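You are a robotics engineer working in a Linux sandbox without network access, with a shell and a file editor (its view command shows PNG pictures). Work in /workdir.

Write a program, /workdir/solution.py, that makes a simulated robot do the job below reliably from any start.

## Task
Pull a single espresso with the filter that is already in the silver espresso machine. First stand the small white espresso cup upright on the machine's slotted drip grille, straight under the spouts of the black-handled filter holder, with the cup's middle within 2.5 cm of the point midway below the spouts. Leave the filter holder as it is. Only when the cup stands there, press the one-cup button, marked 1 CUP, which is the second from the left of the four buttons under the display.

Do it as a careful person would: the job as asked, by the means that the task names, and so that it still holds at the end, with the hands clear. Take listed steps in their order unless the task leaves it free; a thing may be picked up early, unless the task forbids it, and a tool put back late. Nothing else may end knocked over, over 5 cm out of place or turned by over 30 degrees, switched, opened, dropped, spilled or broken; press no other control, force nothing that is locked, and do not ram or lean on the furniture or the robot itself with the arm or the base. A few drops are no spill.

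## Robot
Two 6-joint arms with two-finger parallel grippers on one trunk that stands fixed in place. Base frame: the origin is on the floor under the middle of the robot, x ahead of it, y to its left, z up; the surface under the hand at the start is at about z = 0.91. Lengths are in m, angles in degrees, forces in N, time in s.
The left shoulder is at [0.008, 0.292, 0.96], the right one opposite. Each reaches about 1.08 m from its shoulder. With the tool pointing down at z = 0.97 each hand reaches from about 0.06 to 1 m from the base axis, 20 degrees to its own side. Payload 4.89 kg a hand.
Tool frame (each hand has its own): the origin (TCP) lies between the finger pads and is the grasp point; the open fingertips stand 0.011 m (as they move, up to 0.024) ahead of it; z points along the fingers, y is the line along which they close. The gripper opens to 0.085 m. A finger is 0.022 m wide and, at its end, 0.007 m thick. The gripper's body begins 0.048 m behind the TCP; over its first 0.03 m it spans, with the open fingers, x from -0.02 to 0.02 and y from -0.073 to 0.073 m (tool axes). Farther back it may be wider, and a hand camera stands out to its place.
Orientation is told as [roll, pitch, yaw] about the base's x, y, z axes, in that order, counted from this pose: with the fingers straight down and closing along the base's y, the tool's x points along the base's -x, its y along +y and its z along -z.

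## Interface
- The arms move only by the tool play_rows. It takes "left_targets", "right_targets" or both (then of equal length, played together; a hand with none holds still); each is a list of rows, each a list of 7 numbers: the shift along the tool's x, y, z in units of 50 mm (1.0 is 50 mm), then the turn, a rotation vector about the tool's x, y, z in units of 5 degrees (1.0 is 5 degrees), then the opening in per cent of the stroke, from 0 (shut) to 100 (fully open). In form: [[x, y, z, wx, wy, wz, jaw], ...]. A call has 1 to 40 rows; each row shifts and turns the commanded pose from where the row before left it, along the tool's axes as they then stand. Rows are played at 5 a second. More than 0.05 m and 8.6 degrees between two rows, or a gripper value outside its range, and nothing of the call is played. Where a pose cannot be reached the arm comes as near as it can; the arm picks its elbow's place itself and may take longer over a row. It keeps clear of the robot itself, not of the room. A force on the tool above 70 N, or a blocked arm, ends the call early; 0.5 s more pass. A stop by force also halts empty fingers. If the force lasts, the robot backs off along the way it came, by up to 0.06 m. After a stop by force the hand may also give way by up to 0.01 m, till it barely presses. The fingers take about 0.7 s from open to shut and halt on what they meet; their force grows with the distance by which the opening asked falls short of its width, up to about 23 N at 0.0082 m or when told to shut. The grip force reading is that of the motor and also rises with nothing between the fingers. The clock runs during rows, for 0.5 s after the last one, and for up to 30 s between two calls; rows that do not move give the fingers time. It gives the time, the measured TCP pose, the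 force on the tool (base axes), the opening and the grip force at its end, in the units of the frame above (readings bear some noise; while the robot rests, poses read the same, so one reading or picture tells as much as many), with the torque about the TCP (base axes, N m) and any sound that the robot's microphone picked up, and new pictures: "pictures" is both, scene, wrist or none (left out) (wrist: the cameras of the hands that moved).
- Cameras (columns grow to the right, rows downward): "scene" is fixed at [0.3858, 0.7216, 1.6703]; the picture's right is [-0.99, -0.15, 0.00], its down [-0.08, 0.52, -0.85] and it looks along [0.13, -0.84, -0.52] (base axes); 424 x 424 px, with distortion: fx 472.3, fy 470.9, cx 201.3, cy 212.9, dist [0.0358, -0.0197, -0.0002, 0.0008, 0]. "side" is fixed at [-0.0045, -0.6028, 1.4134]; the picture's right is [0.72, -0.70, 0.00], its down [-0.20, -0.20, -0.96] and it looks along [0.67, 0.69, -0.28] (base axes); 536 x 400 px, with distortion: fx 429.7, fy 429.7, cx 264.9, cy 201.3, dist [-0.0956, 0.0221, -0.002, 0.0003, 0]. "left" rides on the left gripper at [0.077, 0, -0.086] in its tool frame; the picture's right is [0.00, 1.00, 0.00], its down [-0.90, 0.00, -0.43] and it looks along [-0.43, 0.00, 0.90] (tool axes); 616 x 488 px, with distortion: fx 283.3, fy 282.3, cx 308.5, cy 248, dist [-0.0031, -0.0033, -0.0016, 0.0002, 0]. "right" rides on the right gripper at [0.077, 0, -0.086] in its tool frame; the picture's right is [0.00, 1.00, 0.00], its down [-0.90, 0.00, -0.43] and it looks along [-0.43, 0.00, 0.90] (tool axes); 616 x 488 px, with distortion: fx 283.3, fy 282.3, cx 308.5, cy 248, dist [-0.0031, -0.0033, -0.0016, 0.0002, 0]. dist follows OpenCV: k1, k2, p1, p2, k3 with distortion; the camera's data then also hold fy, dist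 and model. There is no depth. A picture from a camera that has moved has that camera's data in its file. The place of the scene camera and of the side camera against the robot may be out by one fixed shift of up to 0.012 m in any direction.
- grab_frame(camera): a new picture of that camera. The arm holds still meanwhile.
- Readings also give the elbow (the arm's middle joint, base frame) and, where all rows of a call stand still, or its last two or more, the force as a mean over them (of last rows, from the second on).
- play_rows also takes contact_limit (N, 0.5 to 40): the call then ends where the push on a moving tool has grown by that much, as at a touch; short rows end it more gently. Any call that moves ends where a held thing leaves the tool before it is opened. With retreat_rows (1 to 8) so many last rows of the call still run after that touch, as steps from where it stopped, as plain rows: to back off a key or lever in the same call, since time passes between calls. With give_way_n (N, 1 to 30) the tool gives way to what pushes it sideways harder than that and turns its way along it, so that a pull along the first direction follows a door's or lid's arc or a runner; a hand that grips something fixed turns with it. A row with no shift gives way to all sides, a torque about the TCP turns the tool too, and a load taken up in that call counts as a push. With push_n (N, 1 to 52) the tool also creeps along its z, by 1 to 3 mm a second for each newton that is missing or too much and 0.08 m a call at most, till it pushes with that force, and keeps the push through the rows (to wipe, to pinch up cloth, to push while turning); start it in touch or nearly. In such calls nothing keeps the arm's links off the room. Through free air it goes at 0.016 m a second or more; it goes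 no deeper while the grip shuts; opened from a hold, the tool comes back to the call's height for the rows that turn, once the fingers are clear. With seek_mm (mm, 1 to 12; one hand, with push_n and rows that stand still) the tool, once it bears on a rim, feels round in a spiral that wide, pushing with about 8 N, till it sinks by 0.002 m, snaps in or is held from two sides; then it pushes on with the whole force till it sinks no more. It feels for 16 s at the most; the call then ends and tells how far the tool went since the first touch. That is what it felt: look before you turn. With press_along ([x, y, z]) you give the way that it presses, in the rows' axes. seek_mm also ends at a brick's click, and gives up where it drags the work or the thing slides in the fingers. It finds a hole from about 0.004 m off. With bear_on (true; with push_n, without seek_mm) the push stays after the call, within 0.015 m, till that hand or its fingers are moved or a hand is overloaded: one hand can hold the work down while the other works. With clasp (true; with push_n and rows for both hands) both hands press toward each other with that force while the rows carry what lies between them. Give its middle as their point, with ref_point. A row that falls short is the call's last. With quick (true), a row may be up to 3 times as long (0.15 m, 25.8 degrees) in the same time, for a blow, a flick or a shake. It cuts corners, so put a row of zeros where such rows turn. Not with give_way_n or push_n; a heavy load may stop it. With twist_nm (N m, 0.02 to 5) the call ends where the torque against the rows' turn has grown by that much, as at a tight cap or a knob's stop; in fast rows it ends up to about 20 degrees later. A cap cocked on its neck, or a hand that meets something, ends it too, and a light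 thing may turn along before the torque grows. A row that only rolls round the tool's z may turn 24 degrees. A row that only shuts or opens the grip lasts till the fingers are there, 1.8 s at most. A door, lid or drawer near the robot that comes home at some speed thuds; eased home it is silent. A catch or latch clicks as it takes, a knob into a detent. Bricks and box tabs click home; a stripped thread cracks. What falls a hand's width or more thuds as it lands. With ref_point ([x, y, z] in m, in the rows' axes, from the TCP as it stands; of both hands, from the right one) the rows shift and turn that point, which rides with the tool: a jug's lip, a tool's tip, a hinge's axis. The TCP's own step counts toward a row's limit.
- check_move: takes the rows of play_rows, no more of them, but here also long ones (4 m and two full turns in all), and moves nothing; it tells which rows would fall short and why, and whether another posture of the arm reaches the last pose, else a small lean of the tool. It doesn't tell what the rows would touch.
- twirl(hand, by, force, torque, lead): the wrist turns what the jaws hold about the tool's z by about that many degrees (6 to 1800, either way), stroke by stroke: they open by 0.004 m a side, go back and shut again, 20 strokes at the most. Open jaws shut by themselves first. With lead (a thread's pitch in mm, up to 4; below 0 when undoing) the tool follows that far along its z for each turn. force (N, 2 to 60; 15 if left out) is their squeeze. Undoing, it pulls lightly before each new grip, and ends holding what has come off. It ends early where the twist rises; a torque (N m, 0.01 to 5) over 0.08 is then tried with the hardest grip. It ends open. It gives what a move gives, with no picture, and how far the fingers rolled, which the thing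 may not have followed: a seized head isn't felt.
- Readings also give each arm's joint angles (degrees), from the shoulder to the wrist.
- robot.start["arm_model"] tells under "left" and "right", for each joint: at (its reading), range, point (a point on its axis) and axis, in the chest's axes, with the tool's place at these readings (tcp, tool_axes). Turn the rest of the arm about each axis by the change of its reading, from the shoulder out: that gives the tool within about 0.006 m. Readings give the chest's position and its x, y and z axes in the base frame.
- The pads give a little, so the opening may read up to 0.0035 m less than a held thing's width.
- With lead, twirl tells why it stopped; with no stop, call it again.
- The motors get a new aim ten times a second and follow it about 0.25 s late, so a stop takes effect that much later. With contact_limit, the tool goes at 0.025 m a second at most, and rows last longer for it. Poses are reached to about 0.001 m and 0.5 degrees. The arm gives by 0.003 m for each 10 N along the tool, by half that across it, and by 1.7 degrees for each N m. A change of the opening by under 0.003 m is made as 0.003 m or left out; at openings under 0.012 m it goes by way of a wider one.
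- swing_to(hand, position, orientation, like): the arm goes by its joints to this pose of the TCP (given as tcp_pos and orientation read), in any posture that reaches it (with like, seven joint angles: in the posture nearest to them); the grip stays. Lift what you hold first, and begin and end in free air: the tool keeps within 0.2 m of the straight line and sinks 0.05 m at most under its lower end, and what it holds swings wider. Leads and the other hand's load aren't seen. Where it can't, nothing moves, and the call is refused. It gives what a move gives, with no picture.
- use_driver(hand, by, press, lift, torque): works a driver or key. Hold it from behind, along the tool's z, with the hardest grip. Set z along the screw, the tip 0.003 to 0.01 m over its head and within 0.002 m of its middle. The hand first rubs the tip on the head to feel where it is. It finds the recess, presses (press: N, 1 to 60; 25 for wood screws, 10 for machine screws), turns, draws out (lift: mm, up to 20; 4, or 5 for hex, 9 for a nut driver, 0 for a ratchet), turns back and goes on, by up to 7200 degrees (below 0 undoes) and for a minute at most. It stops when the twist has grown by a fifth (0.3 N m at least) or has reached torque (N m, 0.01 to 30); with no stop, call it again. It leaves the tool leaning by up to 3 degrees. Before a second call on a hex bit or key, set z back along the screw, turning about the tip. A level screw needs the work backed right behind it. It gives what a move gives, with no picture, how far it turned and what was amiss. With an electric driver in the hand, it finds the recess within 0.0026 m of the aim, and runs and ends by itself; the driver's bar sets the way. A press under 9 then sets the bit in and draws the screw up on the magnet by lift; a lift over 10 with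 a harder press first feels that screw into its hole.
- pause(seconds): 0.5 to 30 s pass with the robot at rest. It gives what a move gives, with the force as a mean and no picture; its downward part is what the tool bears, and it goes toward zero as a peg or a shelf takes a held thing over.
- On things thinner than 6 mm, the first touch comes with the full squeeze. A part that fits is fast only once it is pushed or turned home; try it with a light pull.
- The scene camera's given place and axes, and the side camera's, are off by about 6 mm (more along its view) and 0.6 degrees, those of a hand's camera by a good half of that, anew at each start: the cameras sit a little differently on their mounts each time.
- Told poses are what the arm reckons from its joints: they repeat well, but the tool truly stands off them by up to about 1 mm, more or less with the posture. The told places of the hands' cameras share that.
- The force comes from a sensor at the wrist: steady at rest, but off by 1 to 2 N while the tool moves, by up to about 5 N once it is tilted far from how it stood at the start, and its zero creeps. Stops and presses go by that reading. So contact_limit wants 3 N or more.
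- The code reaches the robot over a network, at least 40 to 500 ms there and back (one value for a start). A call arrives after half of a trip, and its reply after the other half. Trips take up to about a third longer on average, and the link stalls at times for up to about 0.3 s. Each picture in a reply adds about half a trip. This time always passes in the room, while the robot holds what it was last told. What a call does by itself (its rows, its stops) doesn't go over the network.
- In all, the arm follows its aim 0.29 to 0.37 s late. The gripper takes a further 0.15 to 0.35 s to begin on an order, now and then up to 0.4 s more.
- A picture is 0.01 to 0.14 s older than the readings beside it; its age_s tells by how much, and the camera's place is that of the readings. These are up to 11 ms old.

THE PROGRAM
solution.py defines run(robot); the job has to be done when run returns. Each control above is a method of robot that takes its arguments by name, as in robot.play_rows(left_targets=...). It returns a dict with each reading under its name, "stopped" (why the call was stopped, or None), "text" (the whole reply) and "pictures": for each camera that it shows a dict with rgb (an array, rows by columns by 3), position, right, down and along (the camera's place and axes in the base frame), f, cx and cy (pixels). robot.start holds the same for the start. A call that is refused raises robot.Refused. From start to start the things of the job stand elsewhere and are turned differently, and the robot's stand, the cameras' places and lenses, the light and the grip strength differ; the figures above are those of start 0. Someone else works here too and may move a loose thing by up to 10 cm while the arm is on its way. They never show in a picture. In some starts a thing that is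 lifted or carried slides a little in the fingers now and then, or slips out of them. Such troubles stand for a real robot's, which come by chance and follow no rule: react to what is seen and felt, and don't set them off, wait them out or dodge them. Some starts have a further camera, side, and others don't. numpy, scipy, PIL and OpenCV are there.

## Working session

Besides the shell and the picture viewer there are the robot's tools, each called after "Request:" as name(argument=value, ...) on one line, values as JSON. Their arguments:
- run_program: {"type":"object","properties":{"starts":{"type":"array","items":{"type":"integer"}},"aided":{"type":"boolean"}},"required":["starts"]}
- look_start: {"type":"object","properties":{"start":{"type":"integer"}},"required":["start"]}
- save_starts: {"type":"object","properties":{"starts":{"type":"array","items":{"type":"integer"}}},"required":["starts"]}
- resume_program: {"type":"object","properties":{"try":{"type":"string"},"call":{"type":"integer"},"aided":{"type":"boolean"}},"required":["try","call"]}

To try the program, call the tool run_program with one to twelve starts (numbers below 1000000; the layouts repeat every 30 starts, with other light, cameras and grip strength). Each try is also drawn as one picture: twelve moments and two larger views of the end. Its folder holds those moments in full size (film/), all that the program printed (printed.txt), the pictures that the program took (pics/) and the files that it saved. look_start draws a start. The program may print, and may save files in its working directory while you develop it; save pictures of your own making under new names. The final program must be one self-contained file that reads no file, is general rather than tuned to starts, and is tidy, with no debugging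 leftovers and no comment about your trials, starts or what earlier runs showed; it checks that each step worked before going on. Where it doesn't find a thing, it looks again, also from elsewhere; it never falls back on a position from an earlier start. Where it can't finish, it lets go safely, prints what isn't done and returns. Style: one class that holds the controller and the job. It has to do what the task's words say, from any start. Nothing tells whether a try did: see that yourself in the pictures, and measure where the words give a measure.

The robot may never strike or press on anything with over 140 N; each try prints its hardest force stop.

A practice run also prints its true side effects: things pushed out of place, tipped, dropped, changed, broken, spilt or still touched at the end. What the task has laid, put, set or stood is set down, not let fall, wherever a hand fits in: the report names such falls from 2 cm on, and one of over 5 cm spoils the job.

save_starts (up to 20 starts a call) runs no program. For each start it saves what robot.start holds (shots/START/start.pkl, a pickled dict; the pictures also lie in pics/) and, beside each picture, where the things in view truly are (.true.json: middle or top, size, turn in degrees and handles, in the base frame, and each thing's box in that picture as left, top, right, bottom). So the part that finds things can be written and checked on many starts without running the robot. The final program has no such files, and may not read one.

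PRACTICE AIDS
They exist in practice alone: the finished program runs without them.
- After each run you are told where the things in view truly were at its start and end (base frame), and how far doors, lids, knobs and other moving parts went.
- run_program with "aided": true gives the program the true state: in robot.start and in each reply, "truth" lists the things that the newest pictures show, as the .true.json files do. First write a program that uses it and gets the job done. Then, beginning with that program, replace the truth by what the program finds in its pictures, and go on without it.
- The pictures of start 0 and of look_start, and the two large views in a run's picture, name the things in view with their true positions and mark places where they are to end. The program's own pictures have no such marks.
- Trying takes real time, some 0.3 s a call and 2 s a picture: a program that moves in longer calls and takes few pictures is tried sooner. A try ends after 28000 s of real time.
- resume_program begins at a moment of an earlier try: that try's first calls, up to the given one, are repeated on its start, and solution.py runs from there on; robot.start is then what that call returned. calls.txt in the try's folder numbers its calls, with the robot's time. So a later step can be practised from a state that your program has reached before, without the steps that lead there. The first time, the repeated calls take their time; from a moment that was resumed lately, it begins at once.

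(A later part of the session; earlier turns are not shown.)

Request:
run_program(starts=[125,126,127,128,129,130,131,132,133,134,135,136])

```text
start 125: the program ran to its end; ended at 198 s after 132 calls; force stops 0; side effects: none; picture: runs/022_start125/film.png
truly, at the start (base frame, m): espresso cup middle [0.428, -0.094, 0.938], turned 50.0 degrees; brewing spot top [0.837, 0.1, 0.961], turned -90.0 degrees; one-cup button middle [0.757, 0.117, 1.202], slid to -0.0 (shut 0.0, open 0.002); steam knob middle [0.785, -0.038, 1.228], turned to 0.0 degrees (shut 0.0, open 90.0); hot water button middle [0.757, 0.049, 1.202], slid to -0.0 (shut 0.0, open 0.002); two-cup button middle [0.757, 0.083, 1.202], slid to -0.0 (shut 0.0, open 0.002)
truly, at the end (base frame, m): espresso cup middle [0.848, 0.105, 0.989], turned 28.0 degrees; brewing spot top [0.837, 0.1, 0.961], turned -90.0 degrees; one-cup button middle [0.757, 0.117, 1.202], slid to -0.0 (shut 0.0, open 0.002); two-cup button middle [0.757, 0.083, 1.202], slid to -0.0 (shut 0.0, open 0.002); power button middle [0.757, 0.151, 1.202], slid to -0.0 (shut 0.0, open 0.002); hot water button middle [0.757, 0.049, 1.202], slid to -0.0 (shut 0.0, open 0.002); pressure needle middle [0.756, 0.06, 1.247], turned to 0.0 degrees (shut 0.0, open 240.0); portafilter middle [0.776, 0.118, 1.088], turned -105.0 degrees; grind size dial middle [0.785, 0.238, 1.238], turned to 60.0 degrees (shut 0.0, open 120.0); grind button middle [0.795, 0.238, 1.185], slid to -0.0 (shut 0.0, open 0.002); steam knob middle [0.785, -0.038, 1.228], turned to 0.0 degrees (shut 0.0, open 90.0); steam wand middle [0.803, -0.049, 1.093], turned to -0.0 degrees (shut 0.0, open 38.0); yellow microfibre cloth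 middle [0.623, 0.075, 0.915], its own corners [[0.532, 0.229, 0.916], [0.523, -0.064, 0.925], [0.717, -0.08, 0.914], [0.724, 0.223, 0.913]], 98% lying open; drip tray middle [0.802, 0.1, 0.939], turned -90.0 degrees; drip grille middle [0.816, 0.1, 0.957], turned -90.0 degrees; hopper lid middle [0.91, 0.205, 1.38], turned -90.0 degrees
truly, parts that move: one-cup button slides from 0 (shut) to 2 (open) mm: -0 at the start, -0 to 1.6 on the way, -0 at the end; steam knob turns from 0 (shut) to 90 (open) degrees: 0 at the start, 0 to 0 on the way, 0 at the end; hot water button slides from 0 (shut) to 2 (open) mm: -0 at the start, -0 to -0 on the way, -0 at the end; two-cup button slides from 0 (shut) to 2 (open) mm: -0 at the start, -0 to -0 on the way, -0 at the end; power button slides from 0 (shut) to 2 (open) mm: -0 at the start, -0 to -0 on the way, -0 at the end; steam wand turns from 0 (shut) to 38 (open) degrees: -0 at the start, -0 to -0 on the way, -0 at the end; grind size dial turns from 0 (shut) to 120 (open) degrees: 60 at the start, 60 to 60 on the way, 60 at the end; grind button slides from 0 (shut) to 2 (open) mm: -0 at the start, -0 to -0 on the way, -0 at the end
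Done: the cup stands under the spouts and one espresso is pulled.

start 126: the program ran to its end; ended at 207 s after 119 calls; force stops 0; side effects: none; picture: runs/022_start126/film.png
truly, at the start (base frame, m): espresso cup middle [0.365, -0.207, 0.938], turned -115.0 degrees; brewing spot top [0.837, 0.0, 0.961], turned -90.0 degrees; one-cup button middle [0.757, 0.017, 1.202], slid to -0.0 (shut 0.0, open 0.002); power button middle [0.757, 0.051, 1.202], slid to -0.0 (shut 0.0, open 0.002); two-cup button middle [0.757, -0.017, 1.202], slid to -0.0 (shut 0.0, open 0.002); grind size dial middle [0.785, 0.138, 1.238], turned to 60.0 degrees (shut 0.0, open 120.0); hot water button middle [0.757, -0.051, 1.202], slid to -0.0 (shut 0.0, open 0.002)
truly, at the end (base frame, m): espresso cup middle [0.846, 0.005, 0.989], turned 28.0 degrees; brewing spot top [0.837, 0.0, 0.961], turned -90.0 degrees; one-cup button middle [0.757, 0.017, 1.202], slid to -0.0 (shut 0.0, open 0.002); two-cup button middle [0.757, -0.017, 1.202], slid to -0.0 (shut 0.0, open 0.002); power button middle [0.757, 0.051, 1.202], slid to -0.0 (shut 0.0, open 0.002); hot water button middle [0.757, -0.051, 1.202], slid to -0.0 (shut 0.0, open 0.002); pressure needle middle [0.756, -0.04, 1.247], turned to 0.0 degrees (shut 0.0, open 240.0); portafilter middle [0.776, 0.018, 1.088], turned -105.0 degrees; grind size dial middle [0.785, 0.138, 1.238], turned to 60.0 degrees (shut 0.0, open 120.0); grind button middle [0.795, 0.138, 1.185], slid to -0.0 (shut 0.0, open 0.002); steam knob middle [0.785, -0.138, 1.228], turned to 0.0 degrees (shut 0.0, open 90.0); steam wand middle [0.803, -0.149, 1.093], turned to -0.0 degrees (shut 0.0, open 38.0); yellow microfibre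 cloth middle [0.623, -0.025, 0.915], its own corners [[0.532, 0.129, 0.916], [0.523, -0.164, 0.925], [0.717, -0.18, 0.914], [0.724, 0.123, 0.913]], 98% lying open; drip tray middle [0.802, 0.0, 0.939], turned -90.0 degrees; drip grille middle [0.816, 0.0, 0.957], turned -90.0 degrees; hopper lid middle [0.91, 0.105, 1.38], turned -90.0 degrees
truly, parts that move: one-cup button slides from 0 (shut) to 2 (open) mm: -0 at the start, -0 to 1.7 on the way, -0 at the end; power button slides from 0 (shut) to 2 (open) mm: -0 at the start, -0 to -0 on the way, -0 at the end; two-cup button slides from 0 (shut) to 2 (open) mm: -0 at the start, -0 to -0 on the way, -0 at the end; grind size dial turns from 0 (shut) to 120 (open) degrees: 60 at the start, 60 to 60 on the way, 60 at the end; hot water button slides from 0 (shut) to 2 (open) mm: -0 at the start, -0 to -0 on the way, -0 at the end; steam knob turns from 0 (shut) to 90 (open) degrees: 0 at the start, 0 to 0 on the way, 0 at the end; steam wand turns from 0 (shut) to 38 (open) degrees: -0 at the start, -0 to -0 on the way, -0 at the end; grind button slides from 0 (shut) to 2 (open) mm: -0 at the start, -0 to -0 on the way, -0 at the end
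Done: the cup stands under the spouts and one espresso is pulled.

start 127: the program ran to its end; ended at 158 s after 119 calls; force stops 0; side effects: none; picture: runs/022_start127/film.png
truly, at the start (base frame, m): espresso cup middle [0.389, -0.049, 0.938], turned -58.0 degrees; brewing spot top [0.887, 0.05, 0.961], turned -90.0 degrees; one-cup button middle [0.807, 0.067, 1.202], slid to -0.0 (shut 0.0, open 0.002)
truly, at the end (base frame, m): espresso cup middle [0.896, 0.054, 0.989], turned 28.0 degrees; brewing spot top [0.887, 0.05, 0.961], turned -90.0 degrees; one-cup button middle [0.807, 0.067, 1.202], slid to -0.0 (shut 0.0, open 0.002); two-cup button middle [0.807, 0.033, 1.202], slid to -0.0 (shut 0.0, open 0.002); power button middle [0.807, 0.101, 1.202], slid to -0.0 (shut 0.0, open 0.002); hot water button middle [0.807, -0.001, 1.202], slid to -0.0 (shut 0.0, open 0.002); pressure needle middle [0.806, 0.01, 1.247], turned to 0.0 degrees (shut 0.0, open 240.0); portafilter middle [0.826, 0.068, 1.088], turned -105.0 degrees; grind size dial middle [0.835, 0.188, 1.238], turned to 60.0 degrees (shut 0.0, open 120.0); grind button middle [0.845, 0.188, 1.185], slid to -0.0 (shut 0.0, open 0.002); steam knob middle [0.835, -0.088, 1.228], turned to 0.0 degrees (shut 0.0, open 90.0); steam wand middle [0.853, -0.099, 1.093], turned to -0.0 degrees (shut 0.0, open 38.0); yellow microfibre cloth middle [0.673, 0.025, 0.915], its own corners [[0.582, 0.179, 0.916], [0.573, -0.114, 0.925], [0.767, -0.13, 0.914], [0.774, 0.173, 0.913]], 98% lying open; drip tray middle [0.852, 0.05, 0.939], turned -90.0 degrees; drip grille middle [0.866, 0.05, 0.957], turned -90.0 degrees; hopper lid middle [0.96, 0.155, 1.38], turned -90.0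 degrees
truly, parts that move: one-cup button slides from 0 (shut) to 2 (open) mm: -0 at the start, -0 to 1.8 on the way, -0 at the end; hot water button slides from 0 (shut) to 2 (open) mm: -0 at the start, -0 to -0 on the way, -0 at the end; two-cup button slides from 0 (shut) to 2 (open) mm: -0 at the start, -0 to -0 on the way, -0 at the end; steam knob turns from 0 (shut) to 90 (open) degrees: 0 at the start, 0 to 0 on the way, 0 at the end; power button slides from 0 (shut) to 2 (open) mm: -0 at the start, -0 to -0 on the way, -0 at the end; steam wand turns from 0 (shut) to 38 (open) degrees: -0 at the start, -0 to -0 on the way, -0 at the end; grind size dial turns from 0 (shut) to 120 (open) degrees: 60 at the start, 60 to 60 on the way, 60 at the end; grind button slides from 0 (shut) to 2 (open) mm: -0 at the start, -0 to -0 on the way, -0 at the end
Done: the cup stands under the spouts and one espresso is pulled.

start 128: the program ran to its end; ended at 217 s after 130 calls; force stops 0; side effects: none; picture: runs/022_start128/film.png
truly, at the start (base frame, m): espresso cup middle [0.43, -0.029, 0.938], turned 141.0 degrees; brewing spot top [0.837, 0.1, 0.961], turned -90.0 degrees; one-cup button middle [0.757, 0.117, 1.202], slid to -0.0 (shut 0.0, open 0.002); steam knob middle [0.785, -0.038, 1.228], turned to 0.0 degrees (shut 0.0, open 90.0); hot water button middle [0.757, 0.049, 1.202], slid to -0.0 (shut 0.0, open 0.002); two-cup button middle [0.757, 0.083, 1.202], slid to -0.0 (shut 0.0, open 0.002)
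truly, at the end (base frame, m): espresso cup middle [0.848, 0.105, 0.989], turned 27.0 degrees; brewing spot top [0.837, 0.1, 0.961], turned -90.0 degrees; one-cup button middle [0.757, 0.117, 1.202], slid to -0.0 (shut 0.0, open 0.002); two-cup button middle [0.757, 0.083, 1.202], slid to -0.0 (shut 0.0, open 0.002); power button middle [0.757, 0.151, 1.202], slid to -0.0 (shut 0.0, open 0.002); hot water button middle [0.757, 0.049, 1.202], slid to -0.0 (shut 0.0, open 0.002); pressure needle middle [0.756, 0.06, 1.247], turned to 0.0 degrees (shut 0.0, open 240.0); portafilter middle [0.776, 0.118, 1.088], turned -105.0 degrees; grind size dial middle [0.785, 0.238, 1.238], turned to 60.0 degrees (shut 0.0, open 120.0); grind button middle [0.795, 0.238, 1.185], slid to -0.0 (shut 0.0, open 0.002); steam knob middle [0.785, -0.038, 1.228], turned to 0.0 degrees (shut 0.0, open 90.0); steam wand middle [0.803, -0.049, 1.093], turned to -0.0 degrees (shut 0.0, open 38.0); yellow microfibre cloth middle [0.623, 0.075, 0.915], its own corners [[0.532, 0.229, 0.916], [0.523, -0.064, 0.925], [0.717, -0.08, 0.914], [0.724, 0.223, 0.913]], 98% lying open; drip tray middle [0.802, 0.1, 0.939], turned -90.0 degrees; drip grille middle [0.816, 0.1, 0.957], turned -90.0 degrees; hopper lid middle [0.91, 0.205, 1.38], turned -90.0 degrees
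truly, parts that move: one-cup button slides from 0 (shut) to 2 (open) mm: -0 at the start, -0 to 1.3 on the way, -0 at the end; steam knob turns from 0 (shut) to 90 (open) degrees: 0 at the start, 0 to 0 on the way, 0 at the end; hot water button slides from 0 (shut) to 2 (open) mm: -0 at the start, -0 to -0 on the way, -0 at the end; two-cup button slides from 0 (shut) to 2 (open) mm: -0 at the start, -0 to -0 on the way, -0 at the end; power button slides from 0 (shut) to 2 (open) mm: -0 at the start, -0 to -0 on the way, -0 at the end; steam wand turns from 0 (shut) to 38 (open) degrees: -0 at the start, -0 to -0 on the way, -0 at the end; grind size dial turns from 0 (shut) to 120 (open) degrees: 60 at the start, 60 to 60 on the way, 60 at the end; grind button slides from 0 (shut) to 2 (open) mm: -0 at the start, -0 to -0 on the way, -0 at the end
Done: the cup stands under the spouts and one espresso is pulled.

start 129: the program ran to its end; ended at 253 s after 153 calls; force stops 0; side effects: none; picture: runs/022_start129/film.png
truly, at the start (base frame, m): espresso cup middle [0.368, -0.122, 0.938], turned 139.0 degrees; brewing spot top [0.787, 0.05, 0.961], turned -90.0 degrees; one-cup button middle [0.707, 0.067, 1.202], slid to -0.0 (shut 0.0, open 0.002); power button middle [0.707, 0.101, 1.202], slid to -0.0 (shut 0.0, open 0.002); pressure needle middle [0.706, 0.01, 1.247], turned to 0.0 degrees (shut 0.0, open 240.0); two-cup button middle [0.707, 0.033, 1.202], slid to -0.0 (shut 0.0, open 0.002); grind size dial middle [0.735, 0.188, 1.238], turned to 60.0 degrees (shut 0.0, open 120.0); steam knob middle [0.735, -0.088, 1.228], turned to 0.0 degrees (shut 0.0, open 90.0); hot water button middle [0.707, -0.001, 1.202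], slid to -0.0 (shut 0.0, open 0.002); grind button middle [0.745, 0.188, 1.185], slid to -0.0 (shut 0.0, open 0.002); portafilter middle [0.726, 0.068, 1.088], turned -105.0 degrees
truly, at the end (base frame, m): espresso cup middle [0.798, 0.055, 0.989], turned 26.0 degrees; brewing spot top [0.787, 0.05, 0.961], turned -90.0 degrees; one-cup button middle [0.707, 0.067, 1.202], slid to -0.0 (shut 0.0, open 0.002); two-cup button middle [0.707, 0.033, 1.202], slid to -0.0 (shut 0.0, open 0.002); power button middle [0.707, 0.101, 1.202], slid to -0.0 (shut 0.0, open 0.002); hot water button middle [0.707, -0.001, 1.202], slid to -0.0 (shut 0.0, open 0.002); pressure needle middle [0.706, 0.01, 1.247], turned to 0.0 degrees (shut 0.0, open 240.0); portafilter middle [0.726, 0.068, 1.088], turned -105.0 degrees; grind size dial middle [0.735, 0.188, 1.238], turned to 60.0 degrees (shut 0.0, open 120.0); grind button middle [0.745, 0.188, 1.185], slid to -0.0 (shut 0.0, open 0.002); steam knob middle [0.735, -0.088, 1.228], turned to 0.0 degrees (shut 0.0, open 90.0); steam wand middle [0.753, -0.099, 1.093], turned to -0.0 degrees (shut 0.0, open 38.0); yellow microfibre cloth middle [0.573, 0.025, 0.915], its own corners [[0.482, 0.179, 0.916], [0.473, -0.113, 0.925], [0.667, -0.13, 0.914], [0.674, 0.173, 0.913]], 98% lying open; drip tray middle [0.752, 0.05, 0.939], turned -90.0 degrees; drip grille middle [0.766, 0.05, 0.957], turned -90.0 degrees; hopper lid middle [0.86, 0.155, 1.38], turned -90.0 degrees
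truly, parts that move: one-cup button slides from 0 (shut) to 2 (open) mm: -0 at the start, -0 to 1.8 on the way, -0 at the end; power button slides from 0 (shut) to 2 (open) mm: -0 at the start, -0 to -0 on the way, -0 at the end; pressure needle turns from 0 (shut) to 240 (open) degrees: 0 at the start, 0 to 0 on the way, 0 at the end; two-cup button slides from 0 (shut) to 2 (open) mm: -0 at the start, -0 to -0 on the way, -0 at the end; grind size dial turns from 0 (shut) to 120 (open) degrees: 60 at the start, 60 to 60 on the way, 60 at the end; steam knob turns from 0 (shut) to 90 (open) degrees: 0 at the start, 0 to 0 on the way, 0 at the end; hot water button slides from 0 (shut) to 2 (open) mm: -0 at the start, -0 to -0 on the way, -0 at the end; grind button slides from 0 (shut) to 2 (open) mm: -0 at the start, -0 to -0 on the way, -0 at the end
Done: the cup stands under the spouts and one espresso is pulled.

start 130: the program ran to its end; ended at 166 s after 119 calls; force stops 0; side effects: none; picture: runs/022_start130/film.png
truly, at the start (base frame, m): espresso cup middle [0.318, -0.083, 0.938], turned 123.0 degrees; brewing spot top [0.837, 0.05, 0.961], turned -90.0 degrees; one-cup button middle [0.757, 0.067, 1.202], slid to -0.0 (shut 0.0, open 0.002); power button middle [0.757, 0.101, 1.202], slid to -0.0 (shut 0.0, open 0.002); two-cup button middle [0.757, 0.033, 1.202], slid to -0.0 (shut 0.0, open 0.002); grind size dial middle [0.785, 0.188, 1.238], turned to 60.0 degrees (shut 0.0, open 120.0); steam knob middle [0.785, -0.088, 1.228], turned to 0.0 degrees (shut 0.0, open 90.0); hot water button middle [0.757, -0.001, 1.202], slid to -0.0 (shut 0.0, open 0.002)
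truly, at the end (base frame, m): espresso cup middle [0.848, 0.055, 0.989], turned 28.0 degrees; brewing spot top [0.837, 0.05, 0.961], turned -90.0 degrees; one-cup button middle [0.757, 0.067, 1.202], slid to -0.0 (shut 0.0, open 0.002); two-cup button middle [0.757, 0.033, 1.202], slid to -0.0 (shut 0.0, open 0.002); power button middle [0.757, 0.101, 1.202], slid to -0.0 (shut 0.0, open 0.002); hot water button middle [0.757, -0.001, 1.202], slid to -0.0 (shut 0.0, open 0.002); pressure needle middle [0.756, 0.01, 1.247], turned to 0.0 degrees (shut 0.0, open 240.0); portafilter middle [0.776, 0.068, 1.088], turned -105.0 degrees; grind size dial middle [0.785, 0.188, 1.238], turned to 60.0 degrees (shut 0.0, open 120.0); grind button middle [0.795, 0.188, 1.185], slid to -0.0 (shut 0.0, open 0.002); steam knob middle [0.785, -0.088, 1.228], turned to 0.0 degrees (shut 0.0, open 90.0); steam wand middle [0.803, -0.099, 1.093], turned to -0.0 degrees (shut 0.0, open 38.0); yellow microfibre cloth middle [0.623, 0.025, 0.915], its own corners [[0.532, 0.179, 0.916], [0.523, -0.114, 0.925], [0.717, -0.13, 0.914], [0.724, 0.173, 0.913]], 98% lying open; drip tray middle [0.802, 0.05, 0.939], turned -90.0 degrees; drip grille middle [0.816, 0.05, 0.957], turned -90.0 degrees; hopper lid middle [0.91, 0.155, 1.38], turned -90.0 degrees
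truly, parts that move: one-cup button slides from 0 (shut) to 2 (open) mm: -0 at the start, -0 to 1.7 on the way, -0 at the end; power button slides from 0 (shut) to 2 (open) mm: -0 at the start, -0 to -0 on the way, -0 at the end; two-cup button slides from 0 (shut) to 2 (open) mm: -0 at the start, -0 to -0 on the way, -0 at the end; grind size dial turns from 0 (shut) to 120 (open) degrees: 60 at the start, 60 to 60 on the way, 60 at the end; steam knob turns from 0 (shut) to 90 (open) degrees: 0 at the start, 0 to 0 on the way, 0 at the end; hot water button slides from 0 (shut) to 2 (open) mm: -0 at the start, -0 to -0 on the way, -0 at the end; steam wand turns from 0 (shut) to 38 (open) degrees: -0 at the start, -0 to -0 on the way, -0 at the end; grind button slides from 0 (shut) to 2 (open) mm: -0 at the start, -0 to -0 on the way, -0 at the end
Done: the cup stands under the spouts and one espresso is pulled.

start 131: the program ran to its end; ended at 202 s after 130 calls; force stops 0; side effects: none; picture: runs/022_start131/film.png
truly, at the start (base frame, m): espresso cup middle [0.447, -0.149, 0.938], turned 97.0 degrees; brewing spot top [0.887, 0.05, 0.961], turned -90.0 degrees; one-cup button middle [0.807, 0.067, 1.202], slid to -0.0 (shut 0.0, open 0.002)
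truly, at the end (base frame, m): espresso cup middle [0.897, 0.055, 0.989], turned 29.0 degrees; brewing spot top [0.887, 0.05, 0.961], turned -90.0 degrees; one-cup button middle [0.807, 0.067, 1.202], slid to -0.0 (shut 0.0, open 0.002); power button middle [0.807, 0.101, 1.202], slid to -0.0 (shut 0.0, open 0.002); two-cup button middle [0.807, 0.033, 1.202], slid to -0.0 (shut 0.0, open 0.002); hot water button middle [0.807, -0.001, 1.202], slid to -0.0 (shut 0.0, open 0.002); pressure needle middle [0.806, 0.01, 1.247], turned to 0.0 degrees (shut 0.0, open 240.0); portafilter middle [0.826, 0.068, 1.088], turned -105.0 degrees; grind size dial middle [0.835, 0.188, 1.238], turned to 60.0 degrees (shut 0.0, open 120.0); grind button middle [0.845, 0.188, 1.185], slid to -0.0 (shut 0.0, open 0.002); steam knob middle [0.835, -0.088, 1.228], turned to 0.0 degrees (shut 0.0, open 90.0); steam wand middle [0.853, -0.099, 1.093], turned to -0.0 degrees (shut 0.0, open 38.0); yellow microfibre cloth middle [0.673, 0.025, 0.915], its own corners [[0.582, 0.179, 0.916], [0.573, -0.113, 0.925], [0.767, -0.13, 0.914], [0.774, 0.173, 0.913]], 98% lying open; drip tray middle [0.852, 0.05, 0.939], turned -90.0 degrees; drip grille middle [0.866, 0.05, 0.957], turned -90.0 degrees; hopper lid middle [0.96, 0.155, 1.38], turned -90.0 degrees
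truly, parts that move: one-cup button slides from 0 (shut) to 2 (open) mm: -0 at the start, -0 to 1.7 on the way, -0 at the end; hot water button slides from 0 (shut) to 2 (open) mm: -0 at the start, -0 to -0 on the way, -0 at the end; two-cup button slides from 0 (shut) to 2 (open) mm: -0 at the start, -0 to -0 on the way, -0 at the end; steam knob turns from 0 (shut) to 90 (open) degrees: 0 at the start, 0 to 0 on the way, 0 at the end; power button slides from 0 (shut) to 2 (open) mm: -0 at the start, -0 to -0 on the way, -0 at the end; steam wand turns from 0 (shut) to 38 (open) degrees: -0 at the start, -0 to -0 on the way, -0 at the end; grind size dial turns from 0 (shut) to 120 (open) degrees: 60 at the start, 60 to 60 on the way, 60 at the end; grind button slides from 0 (shut) to 2 (open) mm: -0 at the start, -0 to -0 on the way, -0 at the end
Done: the cup stands under the spouts and one espresso is pulled.

start 132: the program ran to its end; ended at 128 s after 87 calls; force stops 0; side effects: none; picture: runs/022_start132/film.png
truly, at the start (base frame, m): espresso cup middle [0.472, -0.04, 0.938], turned 17.0 degrees; brewing spot top [0.887, 0.05, 0.961], turned -90.0 degrees; one-cup button middle [0.807, 0.067, 1.202], slid to -0.0 (shut 0.0, open 0.002)
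truly, at the end (base frame, m): espresso cup middle [0.897, 0.055, 0.989], turned 28.0 degrees; brewing spot top [0.887, 0.05, 0.961], turned -90.0 degrees; one-cup button middle [0.807, 0.067, 1.202], slid to -0.0 (shut 0.0, open 0.002); power button middle [0.807, 0.101, 1.202], slid to -0.0 (shut 0.0, open 0.002); two-cup button middle [0.807, 0.033, 1.202], slid to -0.0 (shut 0.0, open 0.002); hot water button middle [0.807, -0.001, 1.202], slid to -0.0 (shut 0.0, open 0.002); pressure needle middle [0.806, 0.01, 1.247], turned to 0.0 degrees (shut 0.0, open 240.0); portafilter middle [0.826, 0.068, 1.088], turned -105.0 degrees; grind size dial middle [0.835, 0.188, 1.238], turned to 60.0 degrees (shut 0.0, open 120.0); grind button middle [0.845, 0.188, 1.185], slid to -0.0 (shut 0.0, open 0.002); steam knob middle [0.835, -0.088, 1.228], turned to 0.0 degrees (shut 0.0, open 90.0); steam wand middle [0.853, -0.099, 1.093], turned to -0.0 degrees (shut 0.0, open 38.0); yellow microfibre cloth middle [0.673, 0.025, 0.915], its own corners [[0.582, 0.179, 0.916], [0.573, -0.114, 0.925], [0.767, -0.13, 0.914], [0.774, 0.173, 0.913]], 98% lying open; drip tray middle [0.852, 0.05, 0.939], turned -90.0 degrees; drip grille middle [0.866, 0.05, 0.957], turned -90.0 degrees; hopper lid middle [0.96, 0.155, 1.38], turned -90.0 degrees
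truly, parts that move: one-cup button slides from 0 (shut) to 2 (open) mm: -0 at the start, -0 to 1.8 on the way, -0 at the end; hot water button slides from 0 (shut) to 2 (open) mm: -0 at the start, -0 to -0 on the way, -0 at the end; two-cup button slides from 0 (shut) to 2 (open) mm: -0 at the start, -0 to -0 on the way, -0 at the end; steam knob turns from 0 (shut) to 90 (open) degrees: 0 at the start, 0 to 0 on the way, 0 at the end; power button slides from 0 (shut) to 2 (open) mm: -0 at the start, -0 to -0 on the way, -0 at the end; steam wand turns from 0 (shut) to 38 (open) degrees: -0 at the start, -0 to -0 on the way, -0 at the end; grind size dial turns from 0 (shut) to 120 (open) degrees: 60 at the start, 60 to 60 on the way, 60 at the end; grind button slides from 0 (shut) to 2 (open) mm: -0 at the start, -0 to -0 on the way, -0 at the end
Done: the cup stands under the spouts and one espresso is pulled.

start 133: the program ran to its end; ended at 186 s after 144 calls; force stops 0; side effects: none; picture: runs/022_start133/film.png
truly, at the start (base frame, m): espresso cup middle [0.473, -0.12, 0.938], turned -178.0 degrees; brewing spot top [0.837, 0.0, 0.961], turned -90.0 degrees; one-cup button middle [0.757, 0.017, 1.202], slid to -0.0 (shut 0.0, open 0.002); power button middle [0.757, 0.051, 1.202], slid to -0.0 (shut 0.0, open 0.002); hot water button middle [0.757, -0.051, 1.202], slid to -0.0 (shut 0.0, open 0.002); grind size dial middle [0.785, 0.138, 1.238], turned to 60.0 degrees (shut 0.0, open 120.0); steam knob middle [0.785, -0.138, 1.228], turned to 0.0 degrees (shut 0.0, open 90.0); two-cup button middle [0.757, -0.017, 1.202], slid to -0.0 (shut 0.0, open 0.002)
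truly, at the end (base frame, m): espresso cup middle [0.829, -0.004, 0.989], turned -152.0 degrees; brewing spot top [0.837, 0.0, 0.961], turned -90.0 degrees; one-cup button middle [0.757, 0.017, 1.202], slid to -0.0 (shut 0.0, open 0.002); two-cup button middle [0.757, -0.017, 1.202], slid to -0.0 (shut 0.0, open 0.002); power button middle [0.757, 0.051, 1.202], slid to -0.0 (shut 0.0, open 0.002); hot water button middle [0.757, -0.051, 1.202], slid to -0.0 (shut 0.0, open 0.002); pressure needle middle [0.756, -0.04, 1.247], turned to 0.0 degrees (shut 0.0, open 240.0); portafilter middle [0.776, 0.018, 1.088], turned -105.0 degrees; grind size dial middle [0.785, 0.138, 1.238], turned to 60.0 degrees (shut 0.0, open 120.0); grind button middle [0.795, 0.138, 1.185], slid to -0.0 (shut 0.0, open 0.002); steam knob middle [0.785, -0.138, 1.228], turned to 0.0 degrees (shut 0.0, open 90.0); steam wand middle [0.803, -0.149, 1.093], turned to -0.0 degrees (shut 0.0, open 38.0); yellow microfibre cloth middle [0.623, -0.025, 0.915], its own corners [[0.532, 0.129, 0.916], [0.527, -0.162, 0.927], [0.717, -0.18, 0.914], [0.724, 0.123, 0.913]], 98% lying open; drip tray middle [0.802, 0.0, 0.939], turned -90.0 degrees; drip grille middle [0.816, 0.0, 0.957], turned -90.0 degrees; hopper lid middle [0.91, 0.105, 1.38], turned -90.0 degrees
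truly, parts that move: one-cup button slides from 0 (shut) to 2 (open) mm: -0 at the start, -0 to 1.5 on the way, -0 at the end; power button slides from 0 (shut) to 2 (open) mm: -0 at the start, -0 to -0 on the way, -0 at the end; hot water button slides from 0 (shut) to 2 (open) mm: -0 at the start, -0 to -0 on the way, -0 at the end; grind size dial turns from 0 (shut) to 120 (open) degrees: 60 at the start, 60 to 60 on the way, 60 at the end; steam knob turns from 0 (shut) to 90 (open) degrees: 0 at the start, 0 to 0 on the way, 0 at the end; two-cup button slides from 0 (shut) to 2 (open) mm: -0 at the start, -0 to -0 on the way, -0 at the end; steam wand turns from 0 (shut) to 38 (open) degrees: -0 at the start, -0 to -0 on the way, -0 at the end; grind button slides from 0 (shut) to 2 (open) mm: -0 at the start, -0 to -0 on the way, -0 at the end
Done: the cup stands under the spouts and one espresso is pulled.

start 134: the program ran to its end; ended at 227 s after 141 calls; force stops 0; side effects: none; picture: runs/022_start134/film.png
truly, at the start (base frame, m): espresso cup middle [0.292, -0.074, 0.938], turned 98.0 degrees; brewing spot top [0.837, 0.05, 0.961], turned -90.0 degrees; one-cup button middle [0.757, 0.067, 1.202], slid to -0.0 (shut 0.0, open 0.002); power button middle [0.757, 0.101, 1.202], slid to -0.0 (shut 0.0, open 0.002); two-cup button middle [0.757, 0.033, 1.202], slid to -0.0 (shut 0.0, open 0.002); grind size dial middle [0.785, 0.188, 1.238], turned to 60.0 degrees (shut 0.0, open 120.0); steam knob middle [0.785, -0.088, 1.228], turned to 0.0 degrees (shut 0.0, open 90.0); hot water button middle [0.757, -0.001, 1.202], slid to -0.0 (shut 0.0, open 0.002)
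truly, at the end (base frame, m): espresso cup middle [0.848, 0.055, 0.989], turned 27.0 degrees; brewing spot top [0.837, 0.05, 0.961], turned -90.0 degrees; one-cup button middle [0.757, 0.067, 1.202], slid to -0.0 (shut 0.0, open 0.002); two-cup button middle [0.757, 0.033, 1.202], slid to -0.0 (shut 0.0, open 0.002); power button middle [0.757, 0.101, 1.202], slid to -0.0 (shut 0.0, open 0.002); hot water button middle [0.757, -0.001, 1.202], slid to -0.0 (shut 0.0, open 0.002); pressure needle middle [0.756, 0.01, 1.247], turned to 0.0 degrees (shut 0.0, open 240.0); portafilter middle [0.776, 0.068, 1.088], turned -105.0 degrees; grind size dial middle [0.785, 0.188, 1.238], turned to 60.0 degrees (shut 0.0, open 120.0); grind button middle [0.795, 0.188, 1.185], slid to -0.0 (shut 0.0, open 0.002); steam knob middle [0.785, -0.088, 1.228], turned to 0.0 degrees (shut 0.0, open 90.0); steam wand middle [0.803, -0.099, 1.093], turned to -0.0 degrees (shut 0.0, open 38.0); yellow microfibre cloth middle [0.635, 0.01, 0.916], its own corners [[0.519, 0.145, 0.915], [0.566, -0.139, 0.921], [0.726, -0.131, 0.914], [0.714, 0.172, 0.913]], 90% lying open; drip tray middle [0.802, 0.05, 0.939], turned -90.0 degrees; drip grille middle [0.816, 0.05, 0.957], turned -90.0 degrees; hopper lid middle [0.91, 0.155, 1.38], turned -90.0 degrees
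truly, parts that move: one-cup button slides from 0 (shut) to 2 (open) mm: -0 at the start, -0 to 1.5 on the way, -0 at the end; power button slides from 0 (shut) to 2 (open) mm: -0 at the start, -0 to -0 on the way, -0 at the end; two-cup button slides from 0 (shut) to 2 (open) mm: -0 at the start, -0 to -0 on the way, -0 at the end; grind size dial turns from 0 (shut) to 120 (open) degrees: 60 at the start, 60 to 60 on the way, 60 at the end; steam knob turns from 0 (shut) to 90 (open) degrees: 0 at the start, 0 to 0 on the way, 0 at the end; hot water button slides from 0 (shut) to 2 (open) mm: -0 at the start, -0 to -0 on the way, -0 at the end; steam wand turns from 0 (shut) to 38 (open) degrees: -0 at the start, -0 to -0 on the way, -0 at the end; grind button slides from 0 (shut) to 2 (open) mm: -0 at the start, -0 to -0 on the way, -0 at the end
Done: the cup stands under the spouts and one espresso is pulled.

start 135: the program ran to its end; ended at 114 s after 87 calls; force stops 0; side effects: none; picture: runs/022_start135/film.png
truly, at the start (base frame, m): espresso cup middle [0.507, -0.142, 0.938], turned -4.0 degrees; brewing spot top [0.887, 0.0, 0.961], turned -90.0 degrees; one-cup button middle [0.807, 0.017, 1.202], slid to -0.0 (shut 0.0, open 0.002)
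truly, at the end (base frame, m): espresso cup middle [0.898, 0.004, 0.989], turned 24.0 degrees; brewing spot top [0.887, 0.0, 0.961], turned -90.0 degrees; one-cup button middle [0.807, 0.017, 1.202], slid to -0.0 (shut 0.0, open 0.002); power button middle [0.807, 0.051, 1.202], slid to -0.0 (shut 0.0, open 0.002); two-cup button middle [0.807, -0.017, 1.202], slid to -0.0 (shut 0.0, open 0.002); hot water button middle [0.807, -0.051, 1.202], slid to -0.0 (shut 0.0, open 0.002); pressure needle middle [0.806, -0.04, 1.247], turned to 0.0 degrees (shut 0.0, open 240.0); portafilter middle [0.826, 0.018, 1.088], turned -105.0 degrees; grind size dial middle [0.835, 0.138, 1.238], turned to 60.0 degrees (shut 0.0, open 120.0); grind button middle [0.845, 0.138, 1.185], slid to -0.0 (shut 0.0, open 0.002); steam knob middle [0.835, -0.138, 1.228], turned to 0.0 degrees (shut 0.0, open 90.0); steam wand middle [0.853, -0.149, 1.093], turned to -0.0 degrees (shut 0.0, open 38.0); yellow microfibre cloth middle [0.673, -0.025, 0.915], its own corners [[0.582, 0.129, 0.916], [0.573, -0.164, 0.925], [0.767, -0.18, 0.914], [0.774, 0.123, 0.913]], 98% lying open; drip tray middle [0.852, 0.0, 0.939], turned -90.0 degrees; drip grille middle [0.866, 0.0, 0.957], turned -90.0 degrees; hopper lid middle [0.96, 0.105, 1.38], turned -90.0 degrees
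truly, parts that move: one-cup button slides from 0 (shut) to 2 (open) mm: -0 at the start, -0 to 1.8 on the way, -0 at the end; hot water button slides from 0 (shut) to 2 (open) mm: -0 at the start, -0 to -0 on the way, -0 at the end; two-cup button slides from 0 (shut) to 2 (open) mm: -0 at the start, -0 to -0 on the way, -0 at the end; steam knob turns from 0 (shut) to 90 (open) degrees: 0 at the start, 0 to 0 on the way, 0 at the end; power button slides from 0 (shut) to 2 (open) mm: -0 at the start, -0 to -0 on the way, -0 at the end; steam wand turns from 0 (shut) to 38 (open) degrees: -0 at the start, -0 to -0 on the way, -0 at the end; grind size dial turns from 0 (shut) to 120 (open) degrees: 60 at the start, 60 to 60 on the way, 60 at the end; grind button slides from 0 (shut) to 2 (open) mm: -0 at the start, -0 to -0 on the way, -0 at the end
Done: the cup stands under the spouts and one espresso is pulled.

start 136: the program ran to its end; ended at 197 s after 119 calls; force stops 0; side effects: none; picture: runs/022_start136/film.png
truly, at the start (base frame, m): espresso cup middle [0.466, -0.05, 0.938], turned 154.0 degrees; brewing spot top [0.887, 0.1, 0.961], turned -90.0 degrees; one-cup button middle [0.807, 0.117, 1.202], slid to -0.0 (shut 0.0, open 0.002)
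truly, at the end (base frame, m): espresso cup middle [0.897, 0.105, 0.989], turned 28.0 degrees; brewing spot top [0.887, 0.1, 0.961], turned -90.0 degrees; one-cup button middle [0.807, 0.117, 1.202], slid to -0.0 (shut 0.0, open 0.002); two-cup button middle [0.807, 0.083, 1.202], slid to -0.0 (shut 0.0, open 0.002); power button middle [0.807, 0.151, 1.202], slid to -0.0 (shut 0.0, open 0.002); hot water button middle [0.807, 0.049, 1.202], slid to -0.0 (shut 0.0, open 0.002); pressure needle middle [0.806, 0.06, 1.247], turned to 0.0 degrees (shut 0.0, open 240.0); portafilter middle [0.826, 0.118, 1.088], turned -105.0 degrees; grind size dial middle [0.835, 0.238, 1.238], turned to 60.0 degrees (shut 0.0, open 120.0); grind button middle [0.845, 0.238, 1.185], slid to -0.0 (shut 0.0, open 0.002); steam knob middle [0.835, -0.038, 1.228], turned to 0.0 degrees (shut 0.0, open 90.0); steam wand middle [0.853, -0.049, 1.093], turned to -0.0 degrees (shut 0.0, open 38.0); yellow microfibre cloth middle [0.673, 0.075, 0.915], its own corners [[0.582, 0.229, 0.916], [0.573, -0.064, 0.925], [0.767, -0.08, 0.914], [0.774, 0.223, 0.913]], 98% lying open; drip tray middle [0.852, 0.1, 0.939], turned -90.0 degrees; drip grille middle [0.866, 0.1, 0.957], turned -90.0 degrees; hopper lid middle [0.96, 0.205, 1.38], turned -90.0 degrees
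truly, parts that move: one-cup button slides from 0 (shut) to 2 (open) mm: -0 at the start, -0 to 1.2 on the way, -0 at the end; hot water button slides from 0 (shut) to 2 (open) mm: -0 at the start, -0 to -0 on the way, -0 at the end; steam knob turns from 0 (shut) to 90 (open) degrees: 0 at the start, 0 to 0 on the way, 0 at the end; two-cup button slides from 0 (shut) to 2 (open) mm: -0 at the start, -0 to -0 on the way, -0 at the end; steam wand turns from 0 (shut) to 38 (open) degrees: -0 at the start, -0 to -0 on the way, -0 at the end; power button slides from 0 (shut) to 2 (open) mm: -0 at the start, -0 to -0 on the way, -0 at the end; grind size dial turns from 0 (shut) to 120 (open) degrees: 60 at the start, 60 to 60 on the way, 60 at the end; grind button slides from 0 (shut) to 2 (open) mm: -0 at the start, -0 to -0 on the way, -0 at the end
Done: the cup stands under the spouts and one espresso is pulled.
```

```bash
cd /workdir && cat dev/ends.py && cat dev/seq.py && python dev/ends.py 022 && ls runs | tail -14
```

```text
import sys,glob,cv2,numpy as np
ims=[]
for r in sorted(glob.glob(f'/workdir/runs/{sys.argv[1]}_start*')):
    P=sorted(glob.glob(r+'/pics/*_right.png'))
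    last=cv2.imread(P[-1])[120:240,220:420]
    k=-5
    cup=cv2.resize(cv2.imread(P[k])[120:360,108:508],(200,120),interpolation=cv2.INTER_AREA)
    im=np.vstack([last,cup]); cv2.putText(im,r.split('start')[1],(3,135),0,.5,(0,0,255),2); ims.append(im)
while len(ims)%6: ims.append(ims[0]*0)
cv2.imwrite('/tmp/ends.png',np.vstack([np.hstack(ims[i:i+6]) for i in range(0,len(ims),6)]))
import sys,glob,cv2,json,numpy as np
rows=[]
for r in sys.argv[1:]:
    P=sorted(glob.glob(f'/workdir/runs/{r}/pics/*_right.png'))[9:]
    ims=[]
    for p in P:
        im=cv2.resize(cv2.imread(p)[110:450,128:488],(108,102),interpolation=cv2.INTER_AREA)
        cv2.putText(im,(r.split('start')[1]+':' if p==P[0] else '')+p.split('/')[-1][:3],(2,12),0,.42,(0,0,255),1); ims.append(im)
    while len(ims)%15: ims.append(ims[0]*0)
    rows+=[np.hstack(ims[i:i+15]) for i in range(0,len(ims),15)]
cv2.imwrite('/tmp/seq.png',np.vstack(rows))
020_start120
021_start120
022_start125
022_start126
022_start127
022_start128
022_start129
022_start130
022_start131
022_start132
022_start133
022_start134
022_start135
022_start136
```

View /workdir/runs/022_start134/film.png

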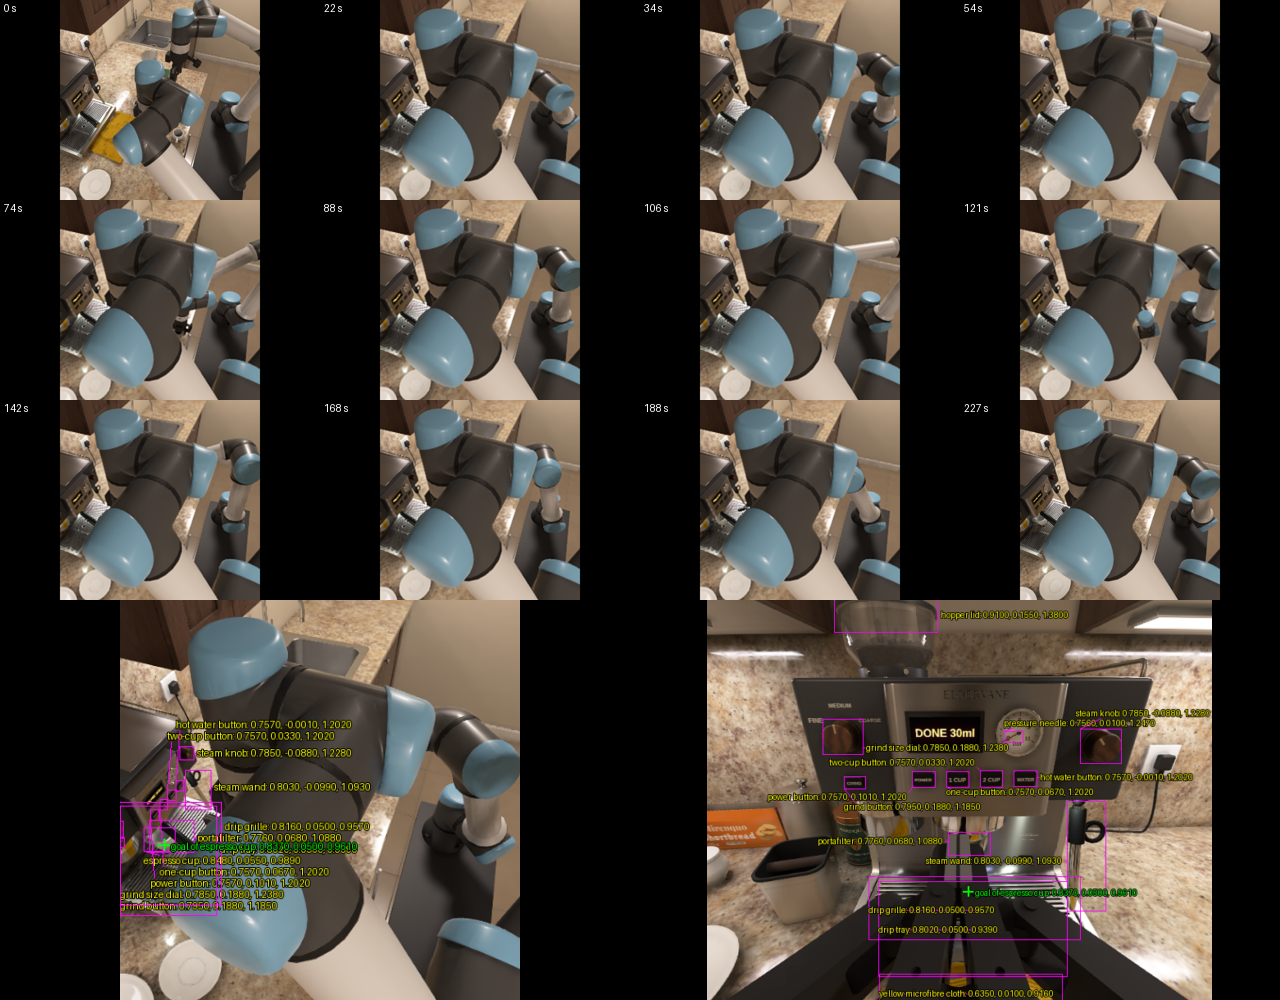

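```bash
cd /workdir && python dev/seq.py 022_start125 022_start128 022_start129 022_start131 022_start133 022_start134 && sed -n 60,141p runs/022_start134/calls.txt | cut -c1-170
```

```text
60 98.5 s grab_frame
61 101.1 s play_rows
62 106.0 s swing_to
63 108.3 s play_rows
64 109.6 s pause
65 109.9 s grab_frame
66 113.5 s play_rows
67 114.8 s pause
68 115.0 s grab_frame
69 118.8 s play_rows
70 121.3 s play_rows
71 122.6 s pause
72 122.9 s grab_frame
73 124.4 s play_rows
74 125.7 s pause
75 126.0 s grab_frame
76 127.9 s play_rows
77 129.2 s pause
78 129.5 s grab_frame
79 131.4 s play_rows
80 132.7 s pause
81 132.9 s grab_frame
82 134.9 s play_rows
83 136.3 s play_rows
84 138.8 s play_rows
85 140.1 s pause
86 140.4 s grab_frame
87 142.2 s play_rows
88 144.0 s play_rows
89 145.3 s pause
90 145.6 s grab_frame
91 149.1 s play_rows
92 150.4 s pause
93 150.6 s grab_frame
94 154.4 s play_rows
95 157.2 s play_rows
96 158.5 s pause
97 158.7 s grab_frame
98 160.2 s play_rows
99 161.5 s pause
100 161.8 s grab_frame
101 163.1 s play_rows
102 164.4 s pause
103 164.7 s grab_frame
104 166.7 s play_rows
105 167.9 s pause
106 168.2 s grab_frame
107 171.4 s play_rows
108 172.7 s pause
109 173.0 s grab_frame
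110 176.2 s play_rows
111 177.5 s pause
112 177.7 s grab_frame
113 179.9 s play_rows
114 181.5 s play_rows
115 184.1 s play_rows
116 185.3 s pause
117 185.6 s grab_frame
118 188.4 s play_rows
119 189.7 s pause
120 190.0 s grab_frame
121 192.0 s play_rows
122 193.3 s pause
123 193.6 s grab_frame
124 195.1 s play_rows
125 196.5 s play_rows
126 198.1 s play_rows
127 201.0 s play_rows
128 202.4 s play_rows
129 203.7 s pause
130 203.9 s grab_frame
131 205.6 s play_rows
132 208.1 s play_rows
133 209.9 s play_rows
134 211.2 s pause
135 211.5 s grab_frame
136 217.4 s pause
137 218.7 s pause
138 218.9 s grab_frame
139 224.9 s pause
140 226.1 s pause
141 226.4 s grab_frame
```

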